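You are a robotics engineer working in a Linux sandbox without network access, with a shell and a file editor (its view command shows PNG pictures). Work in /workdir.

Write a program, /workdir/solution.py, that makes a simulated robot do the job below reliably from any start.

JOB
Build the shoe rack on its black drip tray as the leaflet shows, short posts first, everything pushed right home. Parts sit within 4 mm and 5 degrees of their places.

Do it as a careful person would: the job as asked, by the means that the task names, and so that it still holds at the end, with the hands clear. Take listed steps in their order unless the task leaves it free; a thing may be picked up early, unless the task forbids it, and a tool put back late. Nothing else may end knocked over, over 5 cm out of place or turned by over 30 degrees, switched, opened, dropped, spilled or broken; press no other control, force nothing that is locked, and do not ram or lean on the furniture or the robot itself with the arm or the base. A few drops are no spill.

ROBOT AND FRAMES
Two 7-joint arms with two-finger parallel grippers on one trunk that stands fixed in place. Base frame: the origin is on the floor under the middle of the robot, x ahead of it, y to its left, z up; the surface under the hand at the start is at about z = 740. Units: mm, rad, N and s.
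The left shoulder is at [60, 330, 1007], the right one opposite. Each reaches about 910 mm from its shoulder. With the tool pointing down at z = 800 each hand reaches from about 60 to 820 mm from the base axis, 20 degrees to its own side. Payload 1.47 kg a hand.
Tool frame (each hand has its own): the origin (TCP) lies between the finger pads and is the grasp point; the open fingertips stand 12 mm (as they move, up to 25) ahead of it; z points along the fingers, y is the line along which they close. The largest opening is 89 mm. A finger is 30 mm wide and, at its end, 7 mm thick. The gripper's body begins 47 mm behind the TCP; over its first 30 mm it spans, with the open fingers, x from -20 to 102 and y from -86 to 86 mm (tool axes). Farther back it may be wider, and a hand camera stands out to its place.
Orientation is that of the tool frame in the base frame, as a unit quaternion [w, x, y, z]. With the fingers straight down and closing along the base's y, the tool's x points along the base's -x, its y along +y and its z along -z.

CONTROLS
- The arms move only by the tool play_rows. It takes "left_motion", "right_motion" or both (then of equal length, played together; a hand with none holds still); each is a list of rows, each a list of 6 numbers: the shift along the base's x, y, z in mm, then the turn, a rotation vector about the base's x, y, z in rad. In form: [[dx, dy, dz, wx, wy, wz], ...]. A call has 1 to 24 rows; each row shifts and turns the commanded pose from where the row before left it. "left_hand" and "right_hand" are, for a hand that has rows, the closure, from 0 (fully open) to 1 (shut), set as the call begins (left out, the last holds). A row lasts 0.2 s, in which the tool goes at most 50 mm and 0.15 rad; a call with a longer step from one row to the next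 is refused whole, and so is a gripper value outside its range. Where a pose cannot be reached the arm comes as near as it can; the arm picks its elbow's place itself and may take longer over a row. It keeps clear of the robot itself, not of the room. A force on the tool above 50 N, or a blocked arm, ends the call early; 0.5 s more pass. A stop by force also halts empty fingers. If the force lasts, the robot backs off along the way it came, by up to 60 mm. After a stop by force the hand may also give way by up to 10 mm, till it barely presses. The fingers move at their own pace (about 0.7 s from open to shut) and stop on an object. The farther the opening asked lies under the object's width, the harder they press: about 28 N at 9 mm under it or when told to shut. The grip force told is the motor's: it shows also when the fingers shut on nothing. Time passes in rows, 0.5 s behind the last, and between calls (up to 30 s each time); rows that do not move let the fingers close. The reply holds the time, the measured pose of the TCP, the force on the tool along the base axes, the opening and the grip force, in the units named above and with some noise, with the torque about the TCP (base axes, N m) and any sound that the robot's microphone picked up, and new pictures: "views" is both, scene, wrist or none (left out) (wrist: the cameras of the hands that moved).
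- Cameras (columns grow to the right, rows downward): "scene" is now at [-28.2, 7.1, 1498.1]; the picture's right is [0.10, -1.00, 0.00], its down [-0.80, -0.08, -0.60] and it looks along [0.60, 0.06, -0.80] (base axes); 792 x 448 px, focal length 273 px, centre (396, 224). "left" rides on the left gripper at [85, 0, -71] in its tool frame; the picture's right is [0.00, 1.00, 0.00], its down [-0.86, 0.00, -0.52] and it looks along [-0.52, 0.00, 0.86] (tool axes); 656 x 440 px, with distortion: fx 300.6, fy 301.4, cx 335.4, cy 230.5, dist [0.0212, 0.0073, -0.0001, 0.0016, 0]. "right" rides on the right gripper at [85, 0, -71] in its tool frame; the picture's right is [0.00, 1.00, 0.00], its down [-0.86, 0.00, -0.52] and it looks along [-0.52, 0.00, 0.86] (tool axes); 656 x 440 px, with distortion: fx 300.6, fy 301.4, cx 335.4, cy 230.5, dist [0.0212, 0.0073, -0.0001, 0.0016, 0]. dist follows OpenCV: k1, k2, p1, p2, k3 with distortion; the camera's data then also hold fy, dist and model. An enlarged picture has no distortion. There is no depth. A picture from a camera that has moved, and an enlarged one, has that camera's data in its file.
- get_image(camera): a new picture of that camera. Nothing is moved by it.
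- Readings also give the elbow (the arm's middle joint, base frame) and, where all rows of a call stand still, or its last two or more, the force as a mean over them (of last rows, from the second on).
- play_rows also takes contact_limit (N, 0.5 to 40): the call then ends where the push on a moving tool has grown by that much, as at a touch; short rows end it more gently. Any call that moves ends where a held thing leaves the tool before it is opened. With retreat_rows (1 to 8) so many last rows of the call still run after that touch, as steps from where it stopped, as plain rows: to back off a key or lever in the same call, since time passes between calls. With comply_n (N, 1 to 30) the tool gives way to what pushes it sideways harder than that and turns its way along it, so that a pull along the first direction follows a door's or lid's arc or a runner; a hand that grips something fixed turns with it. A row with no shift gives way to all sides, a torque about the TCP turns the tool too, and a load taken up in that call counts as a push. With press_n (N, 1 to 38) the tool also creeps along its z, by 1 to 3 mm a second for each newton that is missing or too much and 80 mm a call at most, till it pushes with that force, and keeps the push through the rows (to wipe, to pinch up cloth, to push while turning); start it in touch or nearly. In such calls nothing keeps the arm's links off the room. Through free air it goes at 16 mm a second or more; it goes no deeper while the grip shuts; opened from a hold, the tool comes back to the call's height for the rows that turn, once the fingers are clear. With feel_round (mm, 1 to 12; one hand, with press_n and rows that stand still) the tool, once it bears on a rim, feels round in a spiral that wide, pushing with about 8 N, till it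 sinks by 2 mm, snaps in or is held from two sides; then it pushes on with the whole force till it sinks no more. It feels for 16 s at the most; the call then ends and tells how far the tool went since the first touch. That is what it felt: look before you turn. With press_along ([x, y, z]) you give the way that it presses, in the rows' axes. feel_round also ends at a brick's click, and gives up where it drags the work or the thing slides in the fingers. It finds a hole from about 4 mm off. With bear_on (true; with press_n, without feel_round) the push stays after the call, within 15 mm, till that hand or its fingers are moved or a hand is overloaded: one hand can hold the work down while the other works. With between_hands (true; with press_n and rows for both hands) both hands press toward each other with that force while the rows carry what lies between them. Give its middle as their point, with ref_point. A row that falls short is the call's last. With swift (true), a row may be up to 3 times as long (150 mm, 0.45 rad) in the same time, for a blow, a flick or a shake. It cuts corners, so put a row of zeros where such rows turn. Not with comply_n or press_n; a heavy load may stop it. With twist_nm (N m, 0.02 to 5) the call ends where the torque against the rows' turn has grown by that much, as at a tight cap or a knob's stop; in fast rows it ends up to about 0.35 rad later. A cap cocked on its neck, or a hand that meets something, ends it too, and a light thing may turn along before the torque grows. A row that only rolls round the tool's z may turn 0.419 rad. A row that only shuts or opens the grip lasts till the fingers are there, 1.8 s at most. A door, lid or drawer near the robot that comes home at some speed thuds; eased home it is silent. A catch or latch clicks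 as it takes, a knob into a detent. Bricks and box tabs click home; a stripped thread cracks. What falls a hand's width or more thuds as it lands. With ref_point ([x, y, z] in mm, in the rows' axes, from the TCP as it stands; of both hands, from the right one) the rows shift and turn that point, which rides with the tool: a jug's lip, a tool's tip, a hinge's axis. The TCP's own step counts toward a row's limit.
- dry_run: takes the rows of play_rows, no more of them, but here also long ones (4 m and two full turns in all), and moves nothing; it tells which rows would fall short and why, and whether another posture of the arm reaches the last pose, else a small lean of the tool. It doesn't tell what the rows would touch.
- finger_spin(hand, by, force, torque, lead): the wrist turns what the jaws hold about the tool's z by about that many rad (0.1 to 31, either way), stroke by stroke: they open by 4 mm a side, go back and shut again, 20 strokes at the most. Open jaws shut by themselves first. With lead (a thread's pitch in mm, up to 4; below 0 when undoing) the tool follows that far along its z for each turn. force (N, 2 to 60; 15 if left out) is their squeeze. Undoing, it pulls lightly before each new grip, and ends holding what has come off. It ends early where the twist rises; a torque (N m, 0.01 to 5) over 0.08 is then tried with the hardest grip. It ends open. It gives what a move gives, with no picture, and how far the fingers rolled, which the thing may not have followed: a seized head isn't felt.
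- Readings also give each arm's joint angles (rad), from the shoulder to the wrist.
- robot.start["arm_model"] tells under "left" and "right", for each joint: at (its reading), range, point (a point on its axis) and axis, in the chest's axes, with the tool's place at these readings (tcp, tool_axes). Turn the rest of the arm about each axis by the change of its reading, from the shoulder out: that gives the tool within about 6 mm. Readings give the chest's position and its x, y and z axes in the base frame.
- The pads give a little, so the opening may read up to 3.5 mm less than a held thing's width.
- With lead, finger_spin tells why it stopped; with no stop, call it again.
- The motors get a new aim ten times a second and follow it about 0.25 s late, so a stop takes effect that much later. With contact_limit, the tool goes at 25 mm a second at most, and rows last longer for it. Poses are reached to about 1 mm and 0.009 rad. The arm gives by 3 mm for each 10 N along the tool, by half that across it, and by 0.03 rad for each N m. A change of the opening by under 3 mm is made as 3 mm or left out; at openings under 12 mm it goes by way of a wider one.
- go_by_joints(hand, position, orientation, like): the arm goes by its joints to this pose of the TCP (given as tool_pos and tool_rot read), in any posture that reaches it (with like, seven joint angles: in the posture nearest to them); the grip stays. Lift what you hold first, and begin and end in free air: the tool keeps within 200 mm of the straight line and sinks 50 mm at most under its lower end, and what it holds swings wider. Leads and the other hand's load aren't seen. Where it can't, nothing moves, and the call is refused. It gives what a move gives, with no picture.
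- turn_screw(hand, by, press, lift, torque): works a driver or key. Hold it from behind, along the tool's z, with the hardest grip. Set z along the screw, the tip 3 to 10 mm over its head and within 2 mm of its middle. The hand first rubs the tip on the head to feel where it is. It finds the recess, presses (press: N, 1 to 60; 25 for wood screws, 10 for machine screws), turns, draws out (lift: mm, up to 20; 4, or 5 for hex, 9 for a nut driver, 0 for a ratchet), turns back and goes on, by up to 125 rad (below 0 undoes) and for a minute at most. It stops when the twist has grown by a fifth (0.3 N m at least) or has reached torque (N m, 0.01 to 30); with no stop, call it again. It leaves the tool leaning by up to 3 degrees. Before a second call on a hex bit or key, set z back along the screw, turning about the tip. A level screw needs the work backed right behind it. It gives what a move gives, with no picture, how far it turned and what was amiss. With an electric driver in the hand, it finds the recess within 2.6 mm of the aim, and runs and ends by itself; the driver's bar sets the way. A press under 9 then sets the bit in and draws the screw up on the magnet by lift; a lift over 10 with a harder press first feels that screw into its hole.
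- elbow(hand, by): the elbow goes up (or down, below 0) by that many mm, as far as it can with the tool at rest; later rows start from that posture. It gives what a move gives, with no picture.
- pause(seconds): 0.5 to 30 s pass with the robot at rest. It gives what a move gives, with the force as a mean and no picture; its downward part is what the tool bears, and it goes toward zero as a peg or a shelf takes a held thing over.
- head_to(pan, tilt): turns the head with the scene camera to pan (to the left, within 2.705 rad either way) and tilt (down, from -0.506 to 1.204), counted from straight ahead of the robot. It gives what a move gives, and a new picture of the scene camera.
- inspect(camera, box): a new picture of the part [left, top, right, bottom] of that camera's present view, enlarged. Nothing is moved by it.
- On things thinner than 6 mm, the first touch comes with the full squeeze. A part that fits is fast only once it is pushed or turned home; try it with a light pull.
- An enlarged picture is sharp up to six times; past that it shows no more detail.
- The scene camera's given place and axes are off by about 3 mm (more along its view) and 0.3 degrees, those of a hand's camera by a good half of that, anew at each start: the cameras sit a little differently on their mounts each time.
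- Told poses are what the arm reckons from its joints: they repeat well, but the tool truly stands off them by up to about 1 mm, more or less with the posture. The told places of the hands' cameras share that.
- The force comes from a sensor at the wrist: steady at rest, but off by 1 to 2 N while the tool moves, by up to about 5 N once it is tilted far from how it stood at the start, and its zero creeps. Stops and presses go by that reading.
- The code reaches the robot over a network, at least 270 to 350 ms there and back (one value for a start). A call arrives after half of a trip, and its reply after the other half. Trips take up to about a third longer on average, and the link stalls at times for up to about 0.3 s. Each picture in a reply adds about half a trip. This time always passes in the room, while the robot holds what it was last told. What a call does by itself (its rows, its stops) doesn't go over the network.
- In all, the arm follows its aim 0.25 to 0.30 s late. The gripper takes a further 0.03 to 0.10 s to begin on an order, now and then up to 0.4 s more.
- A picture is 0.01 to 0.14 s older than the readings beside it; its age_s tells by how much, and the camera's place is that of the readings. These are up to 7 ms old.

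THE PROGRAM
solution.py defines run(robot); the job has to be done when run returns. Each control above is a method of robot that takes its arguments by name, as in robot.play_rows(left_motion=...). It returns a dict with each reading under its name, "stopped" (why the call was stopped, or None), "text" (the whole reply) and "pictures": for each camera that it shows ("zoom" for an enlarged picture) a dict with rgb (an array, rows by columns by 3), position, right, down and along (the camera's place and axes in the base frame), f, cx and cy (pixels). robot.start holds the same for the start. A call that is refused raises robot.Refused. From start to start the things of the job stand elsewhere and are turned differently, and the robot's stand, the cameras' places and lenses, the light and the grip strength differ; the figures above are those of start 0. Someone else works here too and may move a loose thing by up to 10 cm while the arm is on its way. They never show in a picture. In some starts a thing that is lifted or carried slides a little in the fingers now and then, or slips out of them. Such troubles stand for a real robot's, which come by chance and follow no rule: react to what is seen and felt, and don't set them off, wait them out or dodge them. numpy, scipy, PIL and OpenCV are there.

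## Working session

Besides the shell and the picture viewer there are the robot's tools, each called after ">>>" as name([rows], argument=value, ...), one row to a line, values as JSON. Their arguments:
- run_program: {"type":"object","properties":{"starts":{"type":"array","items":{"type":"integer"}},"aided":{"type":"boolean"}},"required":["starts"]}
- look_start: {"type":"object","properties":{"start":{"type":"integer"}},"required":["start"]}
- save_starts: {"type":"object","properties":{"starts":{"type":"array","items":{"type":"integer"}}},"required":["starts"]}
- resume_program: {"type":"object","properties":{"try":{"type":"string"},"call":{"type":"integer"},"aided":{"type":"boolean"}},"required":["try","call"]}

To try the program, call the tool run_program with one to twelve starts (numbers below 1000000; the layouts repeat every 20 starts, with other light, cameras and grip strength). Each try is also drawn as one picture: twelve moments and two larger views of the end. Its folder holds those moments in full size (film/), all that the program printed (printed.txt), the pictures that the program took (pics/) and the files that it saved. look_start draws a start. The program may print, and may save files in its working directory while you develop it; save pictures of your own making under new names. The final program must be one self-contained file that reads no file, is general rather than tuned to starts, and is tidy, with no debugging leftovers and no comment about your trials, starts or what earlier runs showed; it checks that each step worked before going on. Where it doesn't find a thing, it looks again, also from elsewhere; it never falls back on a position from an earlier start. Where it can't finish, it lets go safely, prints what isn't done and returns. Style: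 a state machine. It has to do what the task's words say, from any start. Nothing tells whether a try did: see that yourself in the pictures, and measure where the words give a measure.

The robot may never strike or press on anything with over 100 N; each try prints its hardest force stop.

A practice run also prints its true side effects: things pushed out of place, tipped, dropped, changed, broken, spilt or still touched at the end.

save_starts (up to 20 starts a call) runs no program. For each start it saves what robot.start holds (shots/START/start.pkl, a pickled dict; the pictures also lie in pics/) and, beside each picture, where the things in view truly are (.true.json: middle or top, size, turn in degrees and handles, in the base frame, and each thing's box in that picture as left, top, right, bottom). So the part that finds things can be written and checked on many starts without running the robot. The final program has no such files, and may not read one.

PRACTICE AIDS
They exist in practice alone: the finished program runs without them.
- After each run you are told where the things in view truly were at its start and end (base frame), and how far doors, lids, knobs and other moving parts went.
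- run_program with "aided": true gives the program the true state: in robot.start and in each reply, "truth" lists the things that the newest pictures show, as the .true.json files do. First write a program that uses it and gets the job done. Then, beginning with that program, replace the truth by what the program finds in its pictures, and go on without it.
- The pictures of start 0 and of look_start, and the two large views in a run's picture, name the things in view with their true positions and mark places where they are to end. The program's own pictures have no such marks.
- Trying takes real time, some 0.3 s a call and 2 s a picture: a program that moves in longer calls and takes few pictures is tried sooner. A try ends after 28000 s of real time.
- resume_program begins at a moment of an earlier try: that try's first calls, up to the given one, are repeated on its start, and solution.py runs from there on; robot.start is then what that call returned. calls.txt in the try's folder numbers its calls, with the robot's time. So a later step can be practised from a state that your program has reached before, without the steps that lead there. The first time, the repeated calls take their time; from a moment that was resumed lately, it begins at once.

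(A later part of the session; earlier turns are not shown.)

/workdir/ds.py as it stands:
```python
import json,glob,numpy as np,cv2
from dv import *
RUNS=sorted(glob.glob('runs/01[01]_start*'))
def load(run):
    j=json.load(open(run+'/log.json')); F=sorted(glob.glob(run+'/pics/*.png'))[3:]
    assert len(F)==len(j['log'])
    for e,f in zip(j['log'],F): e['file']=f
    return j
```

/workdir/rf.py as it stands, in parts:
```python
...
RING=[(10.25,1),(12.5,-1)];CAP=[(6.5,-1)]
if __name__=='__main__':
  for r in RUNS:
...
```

View /workdir/tmp/a.png

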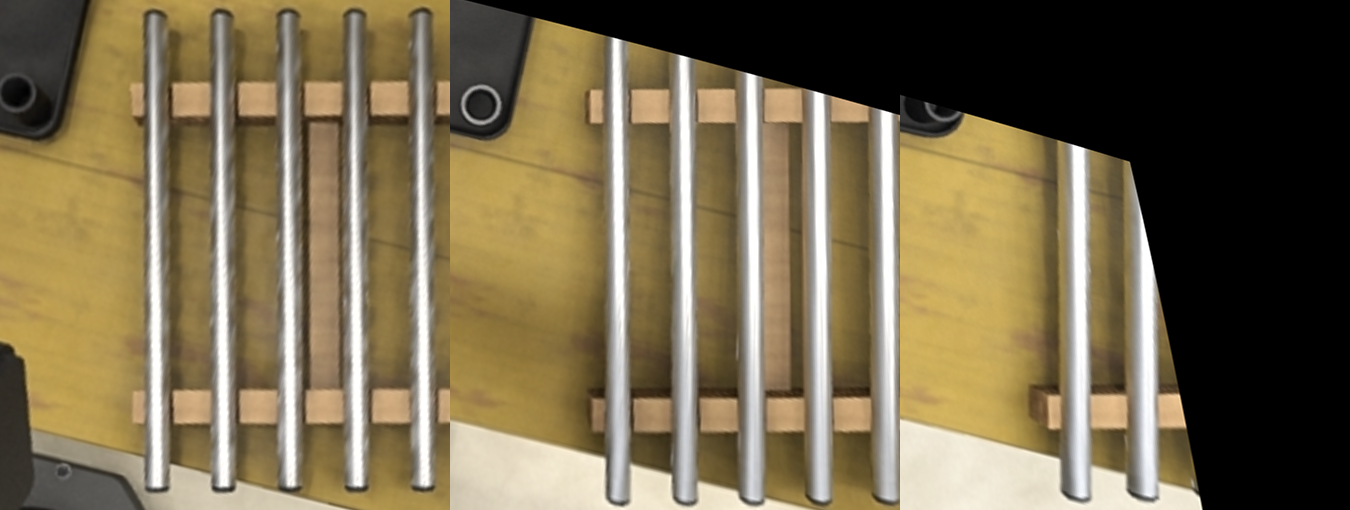

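```bash
cd /workdir && mkdir -p old && mv src/exp*.py src/kin0.py old/ && cat > src/a_geometry.py <<'E'
"""Builds the two-tier shoe rack on its drip tray, in the leaflet's order.

The wrist cameras map the table and are calibrated on the tray's sockets. A state machine then
takes one part after another: plan, fetch, aim, seat, check. Units: mm, degrees, N.

A pose is the six numbers x, y, z, heading, tilt, roll. With no angles the fingers point down and
the camera is on the far side; tilt swings the fingers toward the heading, and roll turns the tool
about the heading. A solid is an upright prism over a rounded box: x, y, yaw, half length, half
width, corner radius, top.
"""
import enum
import itertools
from collections import Counter, namedtuple
from dataclasses import dataclass

import cv2
import numpy as np
from scipy.optimize import least_squares, linear_sum_assignment
from scipy.spatial.transform import Rotation

TABLE = 740.0
UP = np.array([0.0, 0.0, 1.0])
RISE = np.array([0.0, 0.0, 1.0, 0.0, 0.0, 0.0])
FINGERS_DOWN = np.diag([1.0, -1.0, -1.0])
FULL_OPENING = 89.0


class Trouble(Exception):
    """A step did not work out."""


# ---------------------------------------------------------------------------------- geometry

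def unit(vectors):
    return vectors / np.linalg.norm(vectors, axis=-1, keepdims=True)


def wrap(angle):
    return (angle + 180) % 360 - 180


def yawed(points, yaw):
    return Rotation.from_euler("z", yaw, degrees=True).apply(np.array(points, float))


def attitude(poses):
    """Rotation matrices of the tool for one pose or a list of poses."""
    angles = np.asarray(poses, float)[..., [3, 5, 4]] * [1, 1, -1]
    return Rotation.from_euler("ZXY", angles, degrees=True).as_matrix() @ FINGERS_DOWN


def carried(balls, poses):
    """Where balls (x, y, z, radius in the tool frame) are at each of the poses."""
    centres = poses[:, None, :3] + balls[:, :3] @ attitude(poses).transpose(0, 2, 1)
    return np.dstack([centres, np.broadcast_to(balls[:, 3], centres.shape[:2])])


def box_balls(low, high, radius):
    """Balls that line the inside of a box."""
    lines = [np.linspace(a + radius, b - radius, int(np.ceil((b - a) / (2 * radius))))
             for a, b in zip(low, high)]
    return [(*point, radius) for point in itertools.product(*lines)]


def beside(points, solids):
    """Horizontal distance of each point from each solid, below zero inside."""
    dx, dy = points[..., 0, None] - solids[:, 0], points[..., 1, None] - solids[:, 1]
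    cos, sin = np.cos(np.radians(solids[:, 2])), np.sin(np.radians(solids[:, 2]))
    along = np.maximum(np.abs(dx * cos + dy * sin) - solids[:, 3], 0)
    across = np.maximum(np.abs(dy * cos - dx * sin) - solids[:, 4], 0)
    return np.hypot(along, across) - solids[:, 5]


def clearance(balls, solids):
    """The smallest gap between the balls and the solids."""
    aside = np.maximum(beside(balls, solids), 0)
    above = np.maximum(balls[..., 2, None] - solids[:, 6], 0)
    return (np.hypot(aside, above) - balls[..., 3, None]).min()


def lift_needed(balls, solids, margin):
    """How far the balls must rise to pass over the solids with this margin."""
    reach = balls[..., 3, None] + margin
    aside = np.maximum(beside(balls, solids), 0)
    lift = solids[:, 6] + np.sqrt(np.maximum(reach**2 - aside**2, 0)) - balls[..., 2, None]
    return lift.max(where=aside < reach, initial=-np.inf)


def crossing(rays):
    """The point nearest to the rays (origin, direction)."""
    across = [np.eye(3) - np.outer(direction, direction) for _, direction in rays]
    return np.linalg.solve(sum(across), sum(m @ origin for m, (origin, _) in zip(across, rays)))


E
cat > src/b_parts.py <<'E'
# ---------------------------------------------------------------------------------- parts

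# Edges that a camera can pin down: points, the directions in which it gets brighter there, and
# the colour channel that shows them best.
Pattern = namedtuple("Pattern", "points brighter channel")
Mark = namedtuple("Mark", "point yaw pattern")
# How a part lies in the fingers, and a way to turn the hand round the part that leaves it so.
Hold = namedtuple("Hold", "flip tilt offset")
Spin = namedtuple("Spin", "turn roll")


def circles(*edges):
    """Flat concentric edges, each a radius and +1 if it is brighter outside, else -1."""
    outward = np.array([yawed([1, 0, 0], yaw) for yaw in np.arange(0, 360, 7.5)])
    return Pattern(np.vstack([radius * outward for radius, _ in edges]),
                   np.vstack([sign * outward for _, sign in edges]), 2)


def tube_end():
    """The step from steel to black cap, and the flanks of the shine along the tube."""
    arc = [(-3.5, 8 * np.sin(a), 8 * np.cos(a)) for a in np.linspace(-0.7, 0.7, 32)]
    flanks = [(x, y, 0) for x in np.linspace(-20, -6, 8) for y in (-6.5, -4, 4, 6.5)]
    brighter = [(-1, 0, 0)] * len(arc) + [(0, -np.sign(y), 0) for _, y, _ in flanks]
    return Pattern(np.array(arc + flanks), np.array(brighter, float), 0)


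RING = circles((10.25, 1), (12.5, -1))
CAP = circles((6.5, -1))
TUBE_END = tube_end()


class Thing:
    """Something that stands level at a place. Its shape and marks are in its own frame."""

    name = ""
    shape = ()          # x, y, half length, half width, corner radius, top
    own_marks = ()

    def __init__(self, middle, yaw=0.0):
        self.middle = np.array(middle, float)
        self.yaw = float(yaw)

    def at(self, points):
        return self.middle + yawed(points, self.yaw)

    def solids(self):
        return np.array([(*self.at((x, y, 0))[:2], self.yaw, *size, self.middle[2] + top)
                         for x, y, *size, top in self.shape])

    def marks(self):
        return [Mark(self.at(m.point), self.yaw + m.yaw, m.pattern) for m in self.own_marks]

    def follow(self, expected, seen):
        """Shifts and turns this thing as the points have moved; returns the worst misfit."""
        old, new = (np.array(points)[:, :2] @ [1, 1j] for points in (expected, seen))
        turn = np.angle(np.vdot(old - old.mean(), new - new.mean())) if len(old) > 1 else 0.0
        moved = (np.append(old, self.middle[:2] @ [1, 1j]) - old.mean()) * np.exp(1j * turn)
        moved += new.mean()
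        self.middle[:2] = moved[-1].real, moved[-1].imag
        self.yaw += np.degrees(turn)
        return np.abs(moved[:-1] - new).max()


class Tray(Thing):
    name = "tray"
    corners = ((98, -160), (98, 160), (-98, -160), (-98, 160))
    shape = ((0, 0, 105, 167, 15, 14), *((x, y, 0, 0, 12.5, 28) for x, y in corners))
    own_marks = tuple(Mark((x, y, 28), 0, RING) for x, y in corners)


class Part(Thing):
    """A thing that the fingers take across its own y."""

    width = 16          # between the pads
    opening = 28        # of the fingers as they come and go
    half_height = 0     # from its middle to its underside
    sunk = 20           # how deep it sits in its seat
    tip_height = 0      # of the lowest corner of the fingertips over its middle
    grip_line = 0       # own y of the middle between the pads
    holds = ()
    spins = (Spin(0, 0),)
    balls = ()

    def stance(self, hold, spin):
        """The pose of the tool that has this part in this hold."""
        pose = np.array([0, 0, 0, self.yaw + hold.flip + spin.turn, hold.tilt, spin.roll], float)
        tilt = np.radians(hold.tilt)
        depth = self.tip_height + 16.5 * np.cos(tilt) + 16 * abs(np.sin(tilt))
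        grip = attitude(pose * [0, 0, 0, 1, 0, 1]) @ [hold.offset, 0, -depth]
        pose[:3] = self.at((0, self.grip_line, 0)) + grip - 8 * attitude(pose)[:, 2]
        return pose

    def load(self, pose):
        """Its balls in the frame of the tool that holds it at this pose."""
        balls = np.array(self.balls, float)
        balls[:, :3] = (self.at(balls[:, :3]) - pose[:3]) @ attitude(pose)
        return balls


class Post(Part):
    holds = tuple(Hold(0, tilt, 0) for tilt in (0, 12, 22, 32, 42))
    spins = tuple(Spin(turn, 0) for turn in range(0, 360, 15))


class ShortPost(Post):
    name = "short post"
    half_height, sunk, tip_height = 35, 24, -1
    shape = ((0, 0, 0, 0, 8, 35),)
    own_marks = (Mark((0, 0, 35), 0, CAP),)
    balls = tuple((0, 0, z, 8) for z in np.linspace(-27, 27, 7))


class LongPost(Post):
    name = "long post"
    half_height, tip_height = 75, 28
    shape = ((0, 0, 0, 0, 8, 75),)
    own_marks = (Mark((0, 0, 75), 0, CAP),)
    balls = tuple((0, 0, z, 8) for z in np.linspace(-67, 67, 15))


class Rail(Part):
    """Its cradles face its own y. The fingers take it across the web and one cradle."""

    name = "side rail"
    width, opening, half_height, tip_height, grip_line = 26, 33, 22, -12, 9
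    shape = ((0, 0, 88, 3, 1, 14), *((x, 0, 0, 0, 12.5, 22) for x in (-98, 98)),
             *((x, 12, 10.5, 9, 1, 14) for x in (-60, 0, 60)))
    own_marks = tuple(Mark((x, 0, 22), 0, RING) for x in (-98, 98))
    holds = tuple(itertools.starmap(Hold, itertools.product(
        (0, 180), (-12, 0, 12, 25, 37), (0, -60, 60))))
    balls = (*((x, 0, z, 13) for x in (-98, 98) for z in (-10, 10)),
             *((x, 6, 0, 17) for x in range(-75, 76, 15)))


class Tube(Part):
    name = "shelf tube"
    half_height, sunk, tip_height = 8, 18, -9
    shape = ((0, 0, 154, 7, 1, 8),)
    own_marks = (Mark((-155, 0, 0), 180, TUBE_END), Mark((155, 0, 0), 0, TUBE_END))
    holds = tuple(Hold(0, tilt, offset) for tilt in (0, 12, 25, 37) for offset in (0, -40))
    spins = tuple(Spin(turn, roll) for turn in (0, 180) for roll in (0, -12, 12, -24, 24, -36, 36))
    balls = tuple((x, 0, 0, 8) for x in np.linspace(-147, 147, 31))


class Slot(namedtuple("Slot", "label kind place yaw seats")):
    """A part's place in the tray's frame, with the marks of what carries it there."""

    def part(self, tray):
        return self.kind(tray.at(self.place), tray.yaw + self.yaw)

    def marks(self, tray):
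        return [Mark(tray.at(m.point), 0, m.pattern) for m in self.seats]


def leaflet():
    """The slots in the order of the leaflet's steps; within a step the far ones come first."""
    for tier, post, foot, rim in (("lower", ShortPost, 4, 28), ("upper", LongPost, 78, 98)):
        top = foot + 2 * post.half_height
        for x, y in Tray.corners:
            label = f"{'far' if x > 0 else 'near'} {'left' if y > 0 else 'right'} {post.name}"
            yield Slot(label, post, (x, y, foot + post.half_height), 0, [Mark((x, y, rim), 0, RING)])
        for side, y, yaw in (("right", -160, 0), ("left", 160, 180)):
            caps = [Mark((x, y, top), 0, CAP) for x in (-98, 98)]
            yield Slot(f"{tier} {side} rail", Rail, (0, y, top + 2), yaw, caps)
        sleeves = [Mark((*Tray.corners[k], top + 24), 0, RING) for k in (2, 0, 1, 3)]
        for row, x in (("far", 60), ("middle", 0), ("near", -60)):
            yield Slot(f"{tier} {row} tube", Tube, (x, 0, top + 6), 90, sleeves)


E
cat > src/c_vision.py <<'E'
# ---------------------------------------------------------------------------------- vision

class Picture:
    def __init__(self, data):
        self.rgb = data["rgb"].astype(np.float32)
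        self.eye = np.array(data["position"], float)
        self.axes = np.array([data["right"], data["down"], data["along"]], float)
        self.focal = np.array([data["f"], data.get("fy", data["f"])])
        self.centre = np.array([data["cx"], data["cy"]])
        self.distortion = data.get("dist") or (0, 0, 0, 0, 0)

    def pixels(self, points):
        local = (points - self.eye) @ self.axes.T
        depth = np.maximum(local[..., 2], 1)
        x, y = np.clip(local[..., 0] / depth, -2, 2), np.clip(local[..., 1] / depth, -2, 2)
        k1, k2, p1, p2, k3 = self.distortion
        r2 = x * x + y * y
        gain = 1 + r2 * (k1 + r2 * (k2 + r2 * k3))
        bent = np.stack([x * gain + 2 * p1 * x * y + p2 * (r2 + 2 * x * x),
                         y * gain + 2 * p2 * x * y + p1 * (r2 + 2 * y * y)], -1)
        return (self.centre - 0.5 + self.focal * bent).astype(np.float32)

    def sample(self, image, points):
        """What an image of this picture's size shows at a grid of points; NaN outside it."""
        return cv2.remap(image, self.pixels(points), None, cv2.INTER_LINEAR, borderValue=np.nan)

    def find(self, mark, search, step=0.2):
        """Where the mark lies in its level plane, by a vote of its edges; None if nowhere."""
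        line = np.arange(-search - 24, search + 24 + step / 2, step)
        grid = mark.point + np.stack(np.meshgrid(line, line, 0), -1)[:, :, 0]
        flat = self.sample(self.rgb[..., mark.pattern.channel].copy(), grid)
        slope_y, slope_x = np.nan_to_num(np.gradient(
            np.log(cv2.GaussianBlur(flat, (0, 0), 0.3 / step) + 20), step))
        sight = mark.point - self.eye
        points = yawed(mark.pattern.points, mark.yaw)
        points = (points - np.outer(points[:, 2], sight / sight[2])) / step + len(line) // 2
        half = round(search / step)
        votes = np.zeros((2 * half + 1, 2 * half + 1), np.float32)
        for point, (x, y, _) in zip(points, yawed(mark.pattern.brighter, mark.yaw)):
            slope = sum(share * cv2.getRectSubPix(image, votes.shape, point[:2])
                        for share, image in ((x, slope_x), (y, slope_y)))
            votes += slope / (np.abs(slope) + 0.15) / len(points)
        self.score = votes.max()
        if votes.max() < 0.5:
            return None
        _, blobs = cv2.connectedComponents((votes > 0.8 * votes.max()).astype(np.uint8))
        weights = (votes - 0.8 * votes.max()) * (blobs == blobs.flat[votes.argmax()])
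        row, column = (np.indices(votes.shape) * weights).sum((1, 2)) / weights.sum()
        return mark.point + step * np.array([column - half, row - half, 0])


class Survey:
    """Maps of the table from several pictures: a place is filled if no picture sees through it."""

    CELL = 2.0
    GRID = np.stack(np.meshgrid(np.arange(160, 1000, CELL), np.arange(-750, 900, CELL), 0,
                                indexing="ij"), -1)[:, :, 0].astype(np.float32)
    FINGER_ROW = 270

    def __init__(self, pictures):
        self.views = [(picture, self.channels(picture)) for picture in pictures]
        self.filled = self.hull("grey", TABLE + 4, unseen=1.0) > 0.3

    def channels(self, picture):
        """How far each pixel is from the table's yellow, how dark, and how blue."""
        rgb = cv2.GaussianBlur(picture.rgb, (0, 0), 0.7)
        rgb[self.FINGER_ROW:] = np.nan
        red, green, blue = np.moveaxis(rgb, -1, 0)
        total = red + green + blue + 30
        yellow = ((red + green) / 2 - blue) / total
        table = yellow > 0.8 * np.nanpercentile(yellow, 93)
        grey = np.clip(1 - yellow / max(np.median(yellow[table]), 0.15), 0, 1)
        dark = np.clip(2 - 2 * red / np.median(red[table]), 0, 1)
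        below = picture.pixels(picture.eye - 400 * UP)
        glare = np.hypot(*(np.indices(red.shape) - below[::-1, None, None])) < 65
        blueness = np.clip(5 * (blue - red) / total, 0, 1)
        channels = {"grey": grey, "blue": blueness,
                    "black": grey * np.where(glare, 1, dark) * (1 - blueness**2)}
        return {name: image.astype(np.float32) for name, image in channels.items()}

    def layers(self, channel, z):
        return np.array([picture.sample(channels[channel], self.GRID + z * UP)
                         for picture, channels in self.views])

    def hull(self, channel, z, views=1, unseen=0.0):
        layers = self.layers(channel, z)
        seen = np.isfinite(layers).sum(0) >= views
        return np.where(seen, np.fmin.reduce(layers), np.float32(unseen))

    def narrow(self, plan, width):
        """Keeps what is narrower than this on a map."""
        disc = cv2.getStructuringElement(cv2.MORPH_ELLIPSE, (round(width / self.CELL) | 1,) * 2)
        return cv2.morphologyEx(plan, cv2.MORPH_TOPHAT, disc)

    def value(self, plan, points):
        cells = np.round((points[..., :2] - self.GRID[0, 0, :2]) / self.CELL).astype(int)
        return plan[tuple(np.moveaxis(np.clip(cells, 0, np.array(plan.shape) - 1), -1, 0))]

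    def match(self, kind, z, plan, yaws, least):
        """Yields things of this kind whose outline stands out on the map, the clearest first."""
        span = max(abs(x) + length + width + radius
                   for x, _, length, width, radius, _ in kind.shape) + 14
        line = np.arange(-(span // self.CELL), span // self.CELL + 1) * self.CELL
        patch = np.stack(np.meshgrid(line, line, indexing="ij"), -1)
        best, best_yaw = np.zeros_like(plan), np.zeros_like(plan)
        for yaw in yaws:
            gap = beside(patch, kind((0, 0, 0), yaw).solids()).min(-1)
            inside, around = (gap < -0.5) * 1.0, ((gap > 2) & (gap < 12)) * 1.0
            score = cv2.filter2D(plan, -1, inside / inside.sum() - around / around.sum())
            best_yaw[score > best] = yaw
            best = np.maximum(best, score)
        while best.max() > least:
            cell = np.unravel_index(best.argmax(), best.shape)
            thing = kind(self.GRID[cell] + z * UP, best_yaw[cell])
            thing.score = best.max()
            best[beside(self.GRID, thing.solids()).min(-1) < 18] = 0
            yield thing

    def tray(self):
        layers = self.layers("black", TABLE + 10)
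        plan = np.nansum(layers, 0) / np.maximum(np.isfinite(layers).sum(0), 1).astype(np.float32)
        return next(self.match(Tray, TABLE, plan, np.arange(-90, 90, 2), 0.3), None)

    def loose_parts(self):
        """Posts in their holder, rails on the table and tubes on their stand."""
        for kind in (ShortPost, LongPost):
            caps = self.narrow(self.hull("black", TABLE + 2 * kind.half_height, views=3), 26)
            yield from self.match(kind, TABLE + kind.half_height, caps, [0], 0.2)
        bars = self.narrow(self.hull("grey", TABLE + 22), 60)
        blue = np.nan_to_num(np.fmax.reduce(self.layers("blue", TABLE + 22))) > 0.5
        yield from self.match(Rail, TABLE + 22, bars * blue, np.arange(0, 360, 3), 0.3)
        steel = bars * (self.hull("blue", TABLE + 22) < 0.5)
        yield from self.match(Tube, TABLE + 20, steel, np.arange(-90, 90, 1.5), 0.2)


E
cat > t_survey.py <<'E'
import time,sys,json
from ds import load,RUNS,ldp
exec(''.join(open(f'src/{n}.py').read() for n in('a_geometry','b_parts','c_vision')))
def pic(f):
    d=json.load(open(f[:-4]+'.json')); d['rgb']=cv2.imread(f)[:,:,::-1]; return Picture(d)
if __name__=='__main__':
  for r in RUNS:
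    j=load(r); t0=time.time(); s=Survey([pic(e['file']) for e in j['log'] if e['tag']=='survey'])
    T=[s.tray(),*s.loose_parts()]; o={}
    for t in T:
        c=[u for u in j['things'] if t.name in u['name']]; u=min(c,key=lambda u:np.linalg.norm(t.middle[:2]-u['centre'][:2]))
        m=t.at((0,4.5,0)) if isinstance(t,Rail) else t.middle; d=np.linalg.norm(m[:2]-u['centre'][:2])
        dy=wrap(t.yaw+90-u['yaw']) if isinstance(t,Rail) else (t.yaw-u['yaw']+45)%90-45 if not isinstance(t,Post) else 0
        o.setdefault(t.name,[]).append(f'{t.score:.2f}'+(f'({d:.0f},{dy:.0f})' if d<30 else f'@{m[0]:.0f},{m[1]:.0f}'))
    print(r,f'{time.time()-t0:.1f}s'); [print('   ',k,*v) for k,v in o.items()]
    for e in j['log']:
        if e['tag']=='tubeend':
            u=max((u for u in j['things'] if 'tube' in u['name']),key=lambda t:t['centre'][1]); p=pic(e['file'])
            t0=time.time(); f=p.find(Mark(np.array(e['P']),u['yaw']+180,TUBE_END),15); print('    end',p.score,f is not None and yawed(f-e['P'],-u['yaw']).round(1),f'{time.time()-t0:.2f}s')
E
python3 t_survey.py
```

```text
runs/010_start17 12.0s
    tray 0.85(3,-1)
    short post 0.59@732,-54 0.58@730,24 0.49@822,514 0.43@732,-2 0.43@686,184 0.41@732,-28 0.41(1,0) 0.34@572,198 0.32@722,212 0.30@600,-56 0.28@444,716 0.28@510,186 0.27@546,190 0.25@694,-28 0.24@570,654 0.24@798,504 0.24@694,-2 0.23@396,180 0.23@492,-408 0.23@562,-578 0.23@464,-358
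    long post 0.70@494,188 0.69@448,-54 0.53@428,232 0.45@496,-28 0.43@448,632 0.41@566,12 0.38@444,158 0.36@548,166 0.25@438,110 0.24@498,-54 0.24@474,626 0.22@554,122 0.22@492,-442 0.21@478,158 0.20@548,652
    side rail 0.85(2,1) 0.83(3,0) 0.82(4,-1) 0.74(3,1) 0.36@652,484 0.32@370,368
    shelf tube 0.64@406,-426 0.62@220,-416 0.60@420,-386 0.59@218,-242 0.55(4,-1) 0.54(1,-1) 0.52@218,-68 0.52@430,-344 0.50(4,-1) 0.46@216,522 0.39@928,-414 0.37@546,-576 0.35@214,134 0.35@496,308 0.35@526,432 0.34@218,348 0.33@932,-240 0.31@938,516 0.31@524,-628 0.26@942,342 0.26@216,-590 0.25@294,-212 0.25@572,-476 0.24@586,-436 0.24@304,-170 0.23@278,-252 0.22@364,-572 0.21@266,-288 0.21@368,360 0.21@928,-588 0.21@254,-332 0.21@636,-274
    end 0.5775421 [-0.5  0.2  0. ] 0.02s
runs/011_start1 10.8s
    tray 0.85(1,0)
    short post 0.66@444,-128 0.57@728,-98 0.51@830,484 0.50@694,144 0.45@728,-18 0.40@596,-152 0.40(1,0) 0.37@810,466 0.37(2,0) 0.37@730,-52 0.37(1,0) 0.35(3,0) 0.34@246,40 0.33@502,-138 0.33@634,130 0.31@444,716 0.29@570,-148 0.28@448,-356 0.28@708,-80 0.27@608,-128 0.26@534,-142 0.25@620,620 0.25@244,86 0.23@430,-104 0.21@732,166
    long post 0.34@492,126 0.29@582,-44 0.29@578,-70 0.28@466,-20 0.26@444,636 0.26@458,-86 0.24@596,72 0.22@572,-100 0.21@470,112
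    side rail 0.87(1,0) 0.85(2,0) 0.83(2,2) 0.82(2,1) 0.30@476,280
    shelf tube 0.67(2,-1) 0.66@460,-480 0.66@460,-436 0.65(3,-1) 0.61@460,-394 0.60(1,-1) 0.55@222,-310 0.54@220,-136 0.53@222,-484 0.52@936,472 0.52@218,160 0.50@220,340 0.46@934,-460 0.45@218,514 0.43@938,298 0.37@506,254 0.35@938,-286 0.34@438,316 0.31@286,-438 0.31@282,-266 0.31@286,-480 0.30@282,-308 0.30@478,396 0.30@286,-394 0.28@926,-634 0.28@284,-352 0.26@634,-478 0.26@630,-262 0.25@630,-306 0.25@634,-434 0.23@632,-348 0.23@536,454 0.23@634,-392 0.21@218,-658 0.21@932,646
    end 0.68013376 [-0.5 -0.2  0. ] 0.02s
runs/011_start10 11.2s
    tray 0.87(1,1)
    short post 0.59@832,218 0.46@676,168 0.45@830,18 0.38(2,0) 0.31@442,718 0.31@748,-114 0.29(1,0) 0.29(1,0) 0.28@622,618 0.27@640,168 0.26@564,740 0.26@744,140 0.22(1,0) 0.22@566,130 0.21@562,92 0.21@564,-72
    long post 0.65(2,0) 0.61(3,0) 0.49(3,0) 0.47@684,-90 0.42@642,108 0.38@560,-40 0.37(3,0) 0.33@562,-70 0.30@562,-96 0.28@444,638 0.25@662,150 0.25@564,72 0.24@360,438 0.22@616,106 0.22@686,-32 0.21@550,654 0.21@686,82
    side rail 0.89(3,1) 0.83(3,-1) 0.80(4,2) 0.78(3,-1) 0.34@590,428
    shelf tube 0.65@544,-436 0.65@554,-478 0.61(1,-0) 0.61(2,1) 0.60@534,-394 0.57(1,1) 0.36@578,234 0.30@678,304 0.29@386,-522 0.29@376,-478 0.28@366,-438 0.26@348,-354 0.26@358,-396 0.25@674,-224 0.25@722,-436 0.25@338,-310 0.25@712,-392 0.24@546,-624 0.24@684,-266 0.23@702,-352 0.22@694,-310 0.22@720,-624 0.21@460,50 0.20@688,-676
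    end 0.61535037 [ 0.6 -1.3  0. ] 0.02s
runs/011_start19 9.9s
    tray 0.92(2,-1)
    short post 0.65@506,-144 0.57@792,-220 0.56@740,18 0.53@788,-148 0.52@792,-194 0.49@298,66 0.33@632,72 0.32@446,-358 0.31@446,716 0.30@750,-202 0.30@246,92 0.29@532,-142 0.29@778,42 0.29@440,120 0.29@736,-168 0.28@654,-90 0.27@248,60 0.27@248,34 0.25@472,-4 0.24(4,0) 0.24@770,-172 0.20@566,144 0.20@528,-376
    long post 0.72@594,-76 0.34@616,-16 0.31@498,122 0.28@486,68 0.27@446,638 0.27@478,-36 0.24@558,158 0.23@560,-68 0.22@590,92
    side rail 0.85(6,0) 0.83(5,-1) 0.81(7,-1) 0.81(4,-1) 0.30@447,430
    shelf tube 0.73@460,-432 0.72@468,-474 0.69(3,-0) 0.68(5,-0) 0.64@450,-390 0.59(2,-0) 0.32@292,-474 0.31@300,-516 0.30@282,-432 0.30@264,-346 0.28@256,-304 0.28@636,-432 0.27@628,-390 0.26@596,-222 0.26@270,-388 0.26@556,256 0.26@604,-264 0.25@368,494 0.24@618,-348 0.23@666,-622 0.22@608,-306 0.21@492,-620 0.21@216,172 0.21@602,402
    end 0.6268309 [-0.4  1.3  0. ] 0.02s
runs/011_start2 9.0s
    tray 0.88(1,-1)
    short post 0.64@508,310 0.57@744,-102 0.55@738,-22 0.46@694,140 0.40@562,740 0.35@448,-548 0.35@586,280 0.34@742,-60 0.31@534,308 0.28@730,166 0.24@566,24 0.24@724,-84 0.23@388,38 0.23@534,738
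    long post 0.33@458,-458 0.31@484,-458 0.30@550,-458 0.28@508,-486 0.28@546,82 0.27@552,258 0.27@544,196 0.25@512,258 0.25@432,92 0.25@550,136 0.24@472,506 0.23@428,48 0.23@432,268 0.22@516,-458 0.21@548,228
    side rail 0.88(1,0) 0.85(2,0) 0.82(1,1) 0.75(4,-1) 0.35@411,569
    shelf tube 0.61@412,-270 0.61@392,-308 0.60(2,0) 0.60@220,-322 0.60(1,0) 0.58@218,334 0.58(1,0) 0.58@218,-104 0.57@428,-230 0.56@216,154 0.56@220,614 0.48@932,614 0.44@934,-320 0.42@934,382 0.40@454,-480 0.29@628,-482 0.28@304,-80 0.27@284,-118 0.27@220,788 0.26@322,-40 0.26@268,-158 0.26@216,-496 0.25@440,400 0.24@254,-198 0.23@928,788 0.22@604,-262 0.22@550,-382 0.22@570,-342 0.22@622,-224 0.22@638,-184 0.22@940,-146 0.21@586,-302 0.20@932,-494
    end 0.6048908 [ 0.3 -0.9  0. ] 0.01s
runs/011_start5 8.8s
    tray 0.83(1,1)
    short post 0.41@448,706 0.37(0,0) 0.32(1,0) 0.31@574,274 0.29@836,270 0.28(1,0) 0.27@756,244 0.26@742,272 0.25@754,-10 0.25@708,270 0.24@474,698 0.23@604,274 0.22@656,272
    long post 0.60@572,230 0.52@616,232 0.46(2,0) 0.39(2,0) 0.39@642,232 0.36@646,264 0.35(2,0) 0.32@602,266 0.31@680,264 0.30@568,172 0.28@690,-150 0.28@360,430 0.28@548,-496 0.27@690,192 0.26@574,198 0.25@692,-118 0.24@674,238 0.21@660,194 0.21@690,324 0.21@694,-84 0.21@694,166 0.20@572,56
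    side rail 0.83(2,1) 0.81(0,0) 0.79(1,1) 0.73(3,1) 0.33@732,454
    shelf tube 0.61(1,-0) 0.60@748,-324 0.59@744,-282 0.58(3,-0) 0.57(0,-0) 0.56@742,-238 0.33@616,-540 0.26@558,-124 0.26@574,-338 0.25@570,-296 0.25@568,-252 0.24@564,-210 0.24@558,-168 0.23@906,-96 0.23@906,-140 0.22@922,-310 0.22@718,354 0.22@918,-268 0.22@912,-182 0.21@476,184 0.21@916,-224
    end 0.64732784 [ 1.9 -1.2  0. ] 0.01s
runs/011_start7 8.6s
    tray 0.90(2,0)
    short post 0.71@564,316 0.56(4,0) 0.55@838,68 0.53@818,290 0.48(2,0) 0.46(1,0) 0.45@838,132 0.42@562,744 0.40@590,316 0.37@516,740 0.34@800,104 0.32@840,106 0.29@742,280 0.27@246,38 0.27@558,210 0.25@246,90 0.24@246,64 0.23@602,346 0.23@548,120 0.23@448,-544 0.23@718,22 0.21@564,42 0.21@538,44 0.21@614,-468
    long post 0.36(2,0) 0.35(2,0) 0.35(1,0) 0.35@554,94 0.32@554,228 0.30@562,302 0.28@678,130 0.27@550,-456 0.27@512,-484 0.26@606,302 0.25@672,198 0.24@558,266 0.24@654,-128 0.24@678,258 0.23@600,264 0.23(1,0) 0.23@512,-456 0.22@670,74
    side rail 0.83(1,0) 0.80(3,-1) 0.77(3,1) 0.68(6,1)
    shelf tube 0.62@640,-328 0.62@640,-284 0.60(3,0) 0.59(3,0) 0.58(2,0) 0.58@648,-242 0.39@642,-480 0.28@468,-478 0.26@466,-310 0.25@476,-184 0.25@466,-270 0.24@482,-138 0.24@814,-346 0.24@814,-302 0.24@474,-224 0.24@834,-128 0.24@486,-96 0.23@824,-216 0.23@830,-174 0.22@822,-260 0.21@596,402
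    end 0.64194256 [-1.1 -1.   0. ] 0.01s
```

```bash
cd /workdir && python3 - <<'E'
import re
s=open('src/c_vision.py').read()
a=s.index('    def __init__(self, pictures):'); b=s.index('    def narrow(')
s=s[:a]+'''    def __init__(self, pictures):
        self.views = [(picture, self.channels(picture)) for picture in pictures]
        self.filled = self.hull("grey", TABLE + 4) > 0.3

    def channels(self, picture):
        """How far each pixel is from the table's yellow, and how black, blue or wooden."""
        rgb = cv2.GaussianBlur(picture.rgb, (0, 0), 0.7)
        rgb[self.FINGER_ROW:] = np.nan
        red, green, blue = np.moveaxis(rgb, -1, 0)
        total = red + green + blue + 30
        yellow = ((red + green) / 2 - blue) / total
        table = yellow > 0.8 * np.nanpercentile(yellow, 93)
        grey = np.clip(1 - yellow / max(np.median(yellow[table]), 0.15), 0, 1)
        dark = np.clip(2 - 2 * red / np.median(red[table]), 0, 1)
        blueness = np.clip(5 * (blue - red) / total, 0, 1)
        channels = {"grey": grey, "blue": blueness, "black": grey * dark * (1 - blueness**2),
                    "wood": np.clip(1.5 - 4 * np.abs(grey - 0.45), 0, 1) * (1 - dark)}
        return {name: image.astype(np.float32) for name, image in channels.items()}

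    def layers(self, channel, z):
        return np.array([picture.sample(channels[channel], self.GRID + z * UP)
                         for picture, channels in self.views])

    def hull(self, channel, z):
        return np.nan_to_num(np.fmin.reduce(self.layers(channel, z)), nan=1.0)

    def mean(self, channel, z):
        layers = self.layers(channel, z)
        return np.nansum(layers, 0) / np.maximum(np.isfinite(layers).sum(0, np.float32), 1)

'''+s[b:]
a=s.index('    def tray(self):')
s=s[:a]+'''    def tray(self):
        plan = self.mean("black", TABLE + 10)
        return next(self.match(Tray, TABLE, plan, np.arange(-90, 90, 2), 0.4), None)

    def holder(self):
        plan = self.narrow(self.mean("wood", TABLE + 28), 80)
        return next(self.match(Holder, TABLE, plan, np.arange(-90, 90, 2), 0.3), None)

    def rails_and_tubes(self):
        bars = self.narrow(self.hull("grey", TABLE + 22), 60)
        blue = self.mean("blue", TABLE + 22) > 0.3
        yield from self.match(Rail, TABLE + 22, bars * blue, np.arange(0, 360, 3), 0.5)
        yield from self.match(Tube, TABLE + 20, bars * ~blue, np.arange(-90, 90, 1.5), 0.42)


'''
open('src/c_vision.py','w').write(s)
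s=open('src/b_parts.py').read()
s=s.replace('''class Part(Thing):''','''class Holder(Thing):
    """The wooden bar in which the posts stand."""

    name = "post holder"
    shape = ((0, 0, 184, 21, 1, 28),)


class Part(Thing):''')
open('src/b_parts.py','w').write(s)
s=open('t_survey.py').read()
s=s.replace("T=[s.tray(),*s.loose_parts()]; o={}","T=[s.tray(),*s.rails_and_tubes()]; o={}; H=list(s.match(Holder,TABLE,s.narrow(s.mean('wood',768),80),np.arange(-90,90,2),.2)); P=np.array([u['centre'] for u in j['things'] if 'post' in u['name']]); print('holder',[round(float(h.score),2) for h in H],yawed(P-H[0].middle,-H[0].yaw)[[P[:,1].argmin(),P[:,1].argmax()],:2].round().tolist())")
open('t_survey.py','w').write(s)
E
python3 t_survey.py | grep -v '  end'
```

```text
holder [0.6, 0.23] [[154.0, 1.0], [-158.0, -4.0]]
runs/010_start17 14.3s
    tray 0.85(3,-1)
    side rail 0.87(2,1) 0.86(3,0) 0.82(4,-1) 0.75(3,1)
    shelf tube 0.64@406,-426 0.60@420,-386 0.55(4,-1) 0.54(1,-1) 0.52@430,-344 0.50(4,-1)
holder [0.6, 0.23] [[156.0, -5.0], [-155.0, -4.0]]
runs/011_start1 13.8s
    tray 0.85(1,0)
    side rail 0.89(1,0) 0.89(2,0) 0.86(2,1) 0.85(2,2)
    shelf tube 0.67(2,-1) 0.66@460,-480 0.66@460,-436 0.65(3,-1) 0.61@460,-394 0.60(1,-1)
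holder [0.53, 0.23] [[155.0, 0.0], [-157.0, -5.0]]
runs/011_start10 11.3s
    tray 0.88(2,1)
    side rail 0.91(3,1) 0.86(3,-1) 0.83(4,2) 0.80(3,-1)
    shelf tube 0.65@544,-436 0.65@554,-478 0.61(1,-0) 0.61(2,1) 0.60@534,-394 0.57(1,1)
holder [0.56, 0.24] [[158.0, -6.0], [-154.0, -7.0]]
runs/011_start19 12.7s
    tray 0.92(2,-1)
    side rail 0.88(6,0) 0.84(4,2) 0.84(7,-1) 0.83(5,-1)
    shelf tube 0.73@460,-432 0.72@468,-474 0.69(3,-0) 0.68(5,-0) 0.64@450,-390 0.59(2,-0)
holder [0.6, 0.23] [[-154.0, 3.0], [158.0, 3.0]]
runs/011_start2 13.6s
    tray 0.87(1,-1)
    side rail 0.88(1,0) 0.87(2,0) 0.85(1,1) 0.76(4,-1)
    shelf tube 0.61@412,-270 0.61@392,-308 0.60(2,0) 0.60(1,0) 0.58(1,0) 0.57@428,-230
holder [0.45, 0.21] [[153.0, 0.0], [-159.0, 2.0]]
runs/011_start5 11.2s
    tray 0.84(1,1)
    side rail 0.84(2,0) 0.84(2,1) 0.81(1,1) 0.74(3,1)
    shelf tube 0.61(1,-0) 0.60@748,-324 0.59@744,-282 0.58(3,-0) 0.57(0,-0) 0.56@742,-238
holder [0.48, 0.2] [[-157.0, 4.0], [154.0, 2.0]]
runs/011_start7 10.6s
    tray 0.91(2,0)
    side rail 0.87(3,0) 0.82(3,-1) 0.78(3,1) 0.68(6,1)
    shelf tube 0.62@640,-328 0.62@640,-284 0.60(3,0) 0.59(3,0) 0.58(2,0) 0.58@648,-242
```

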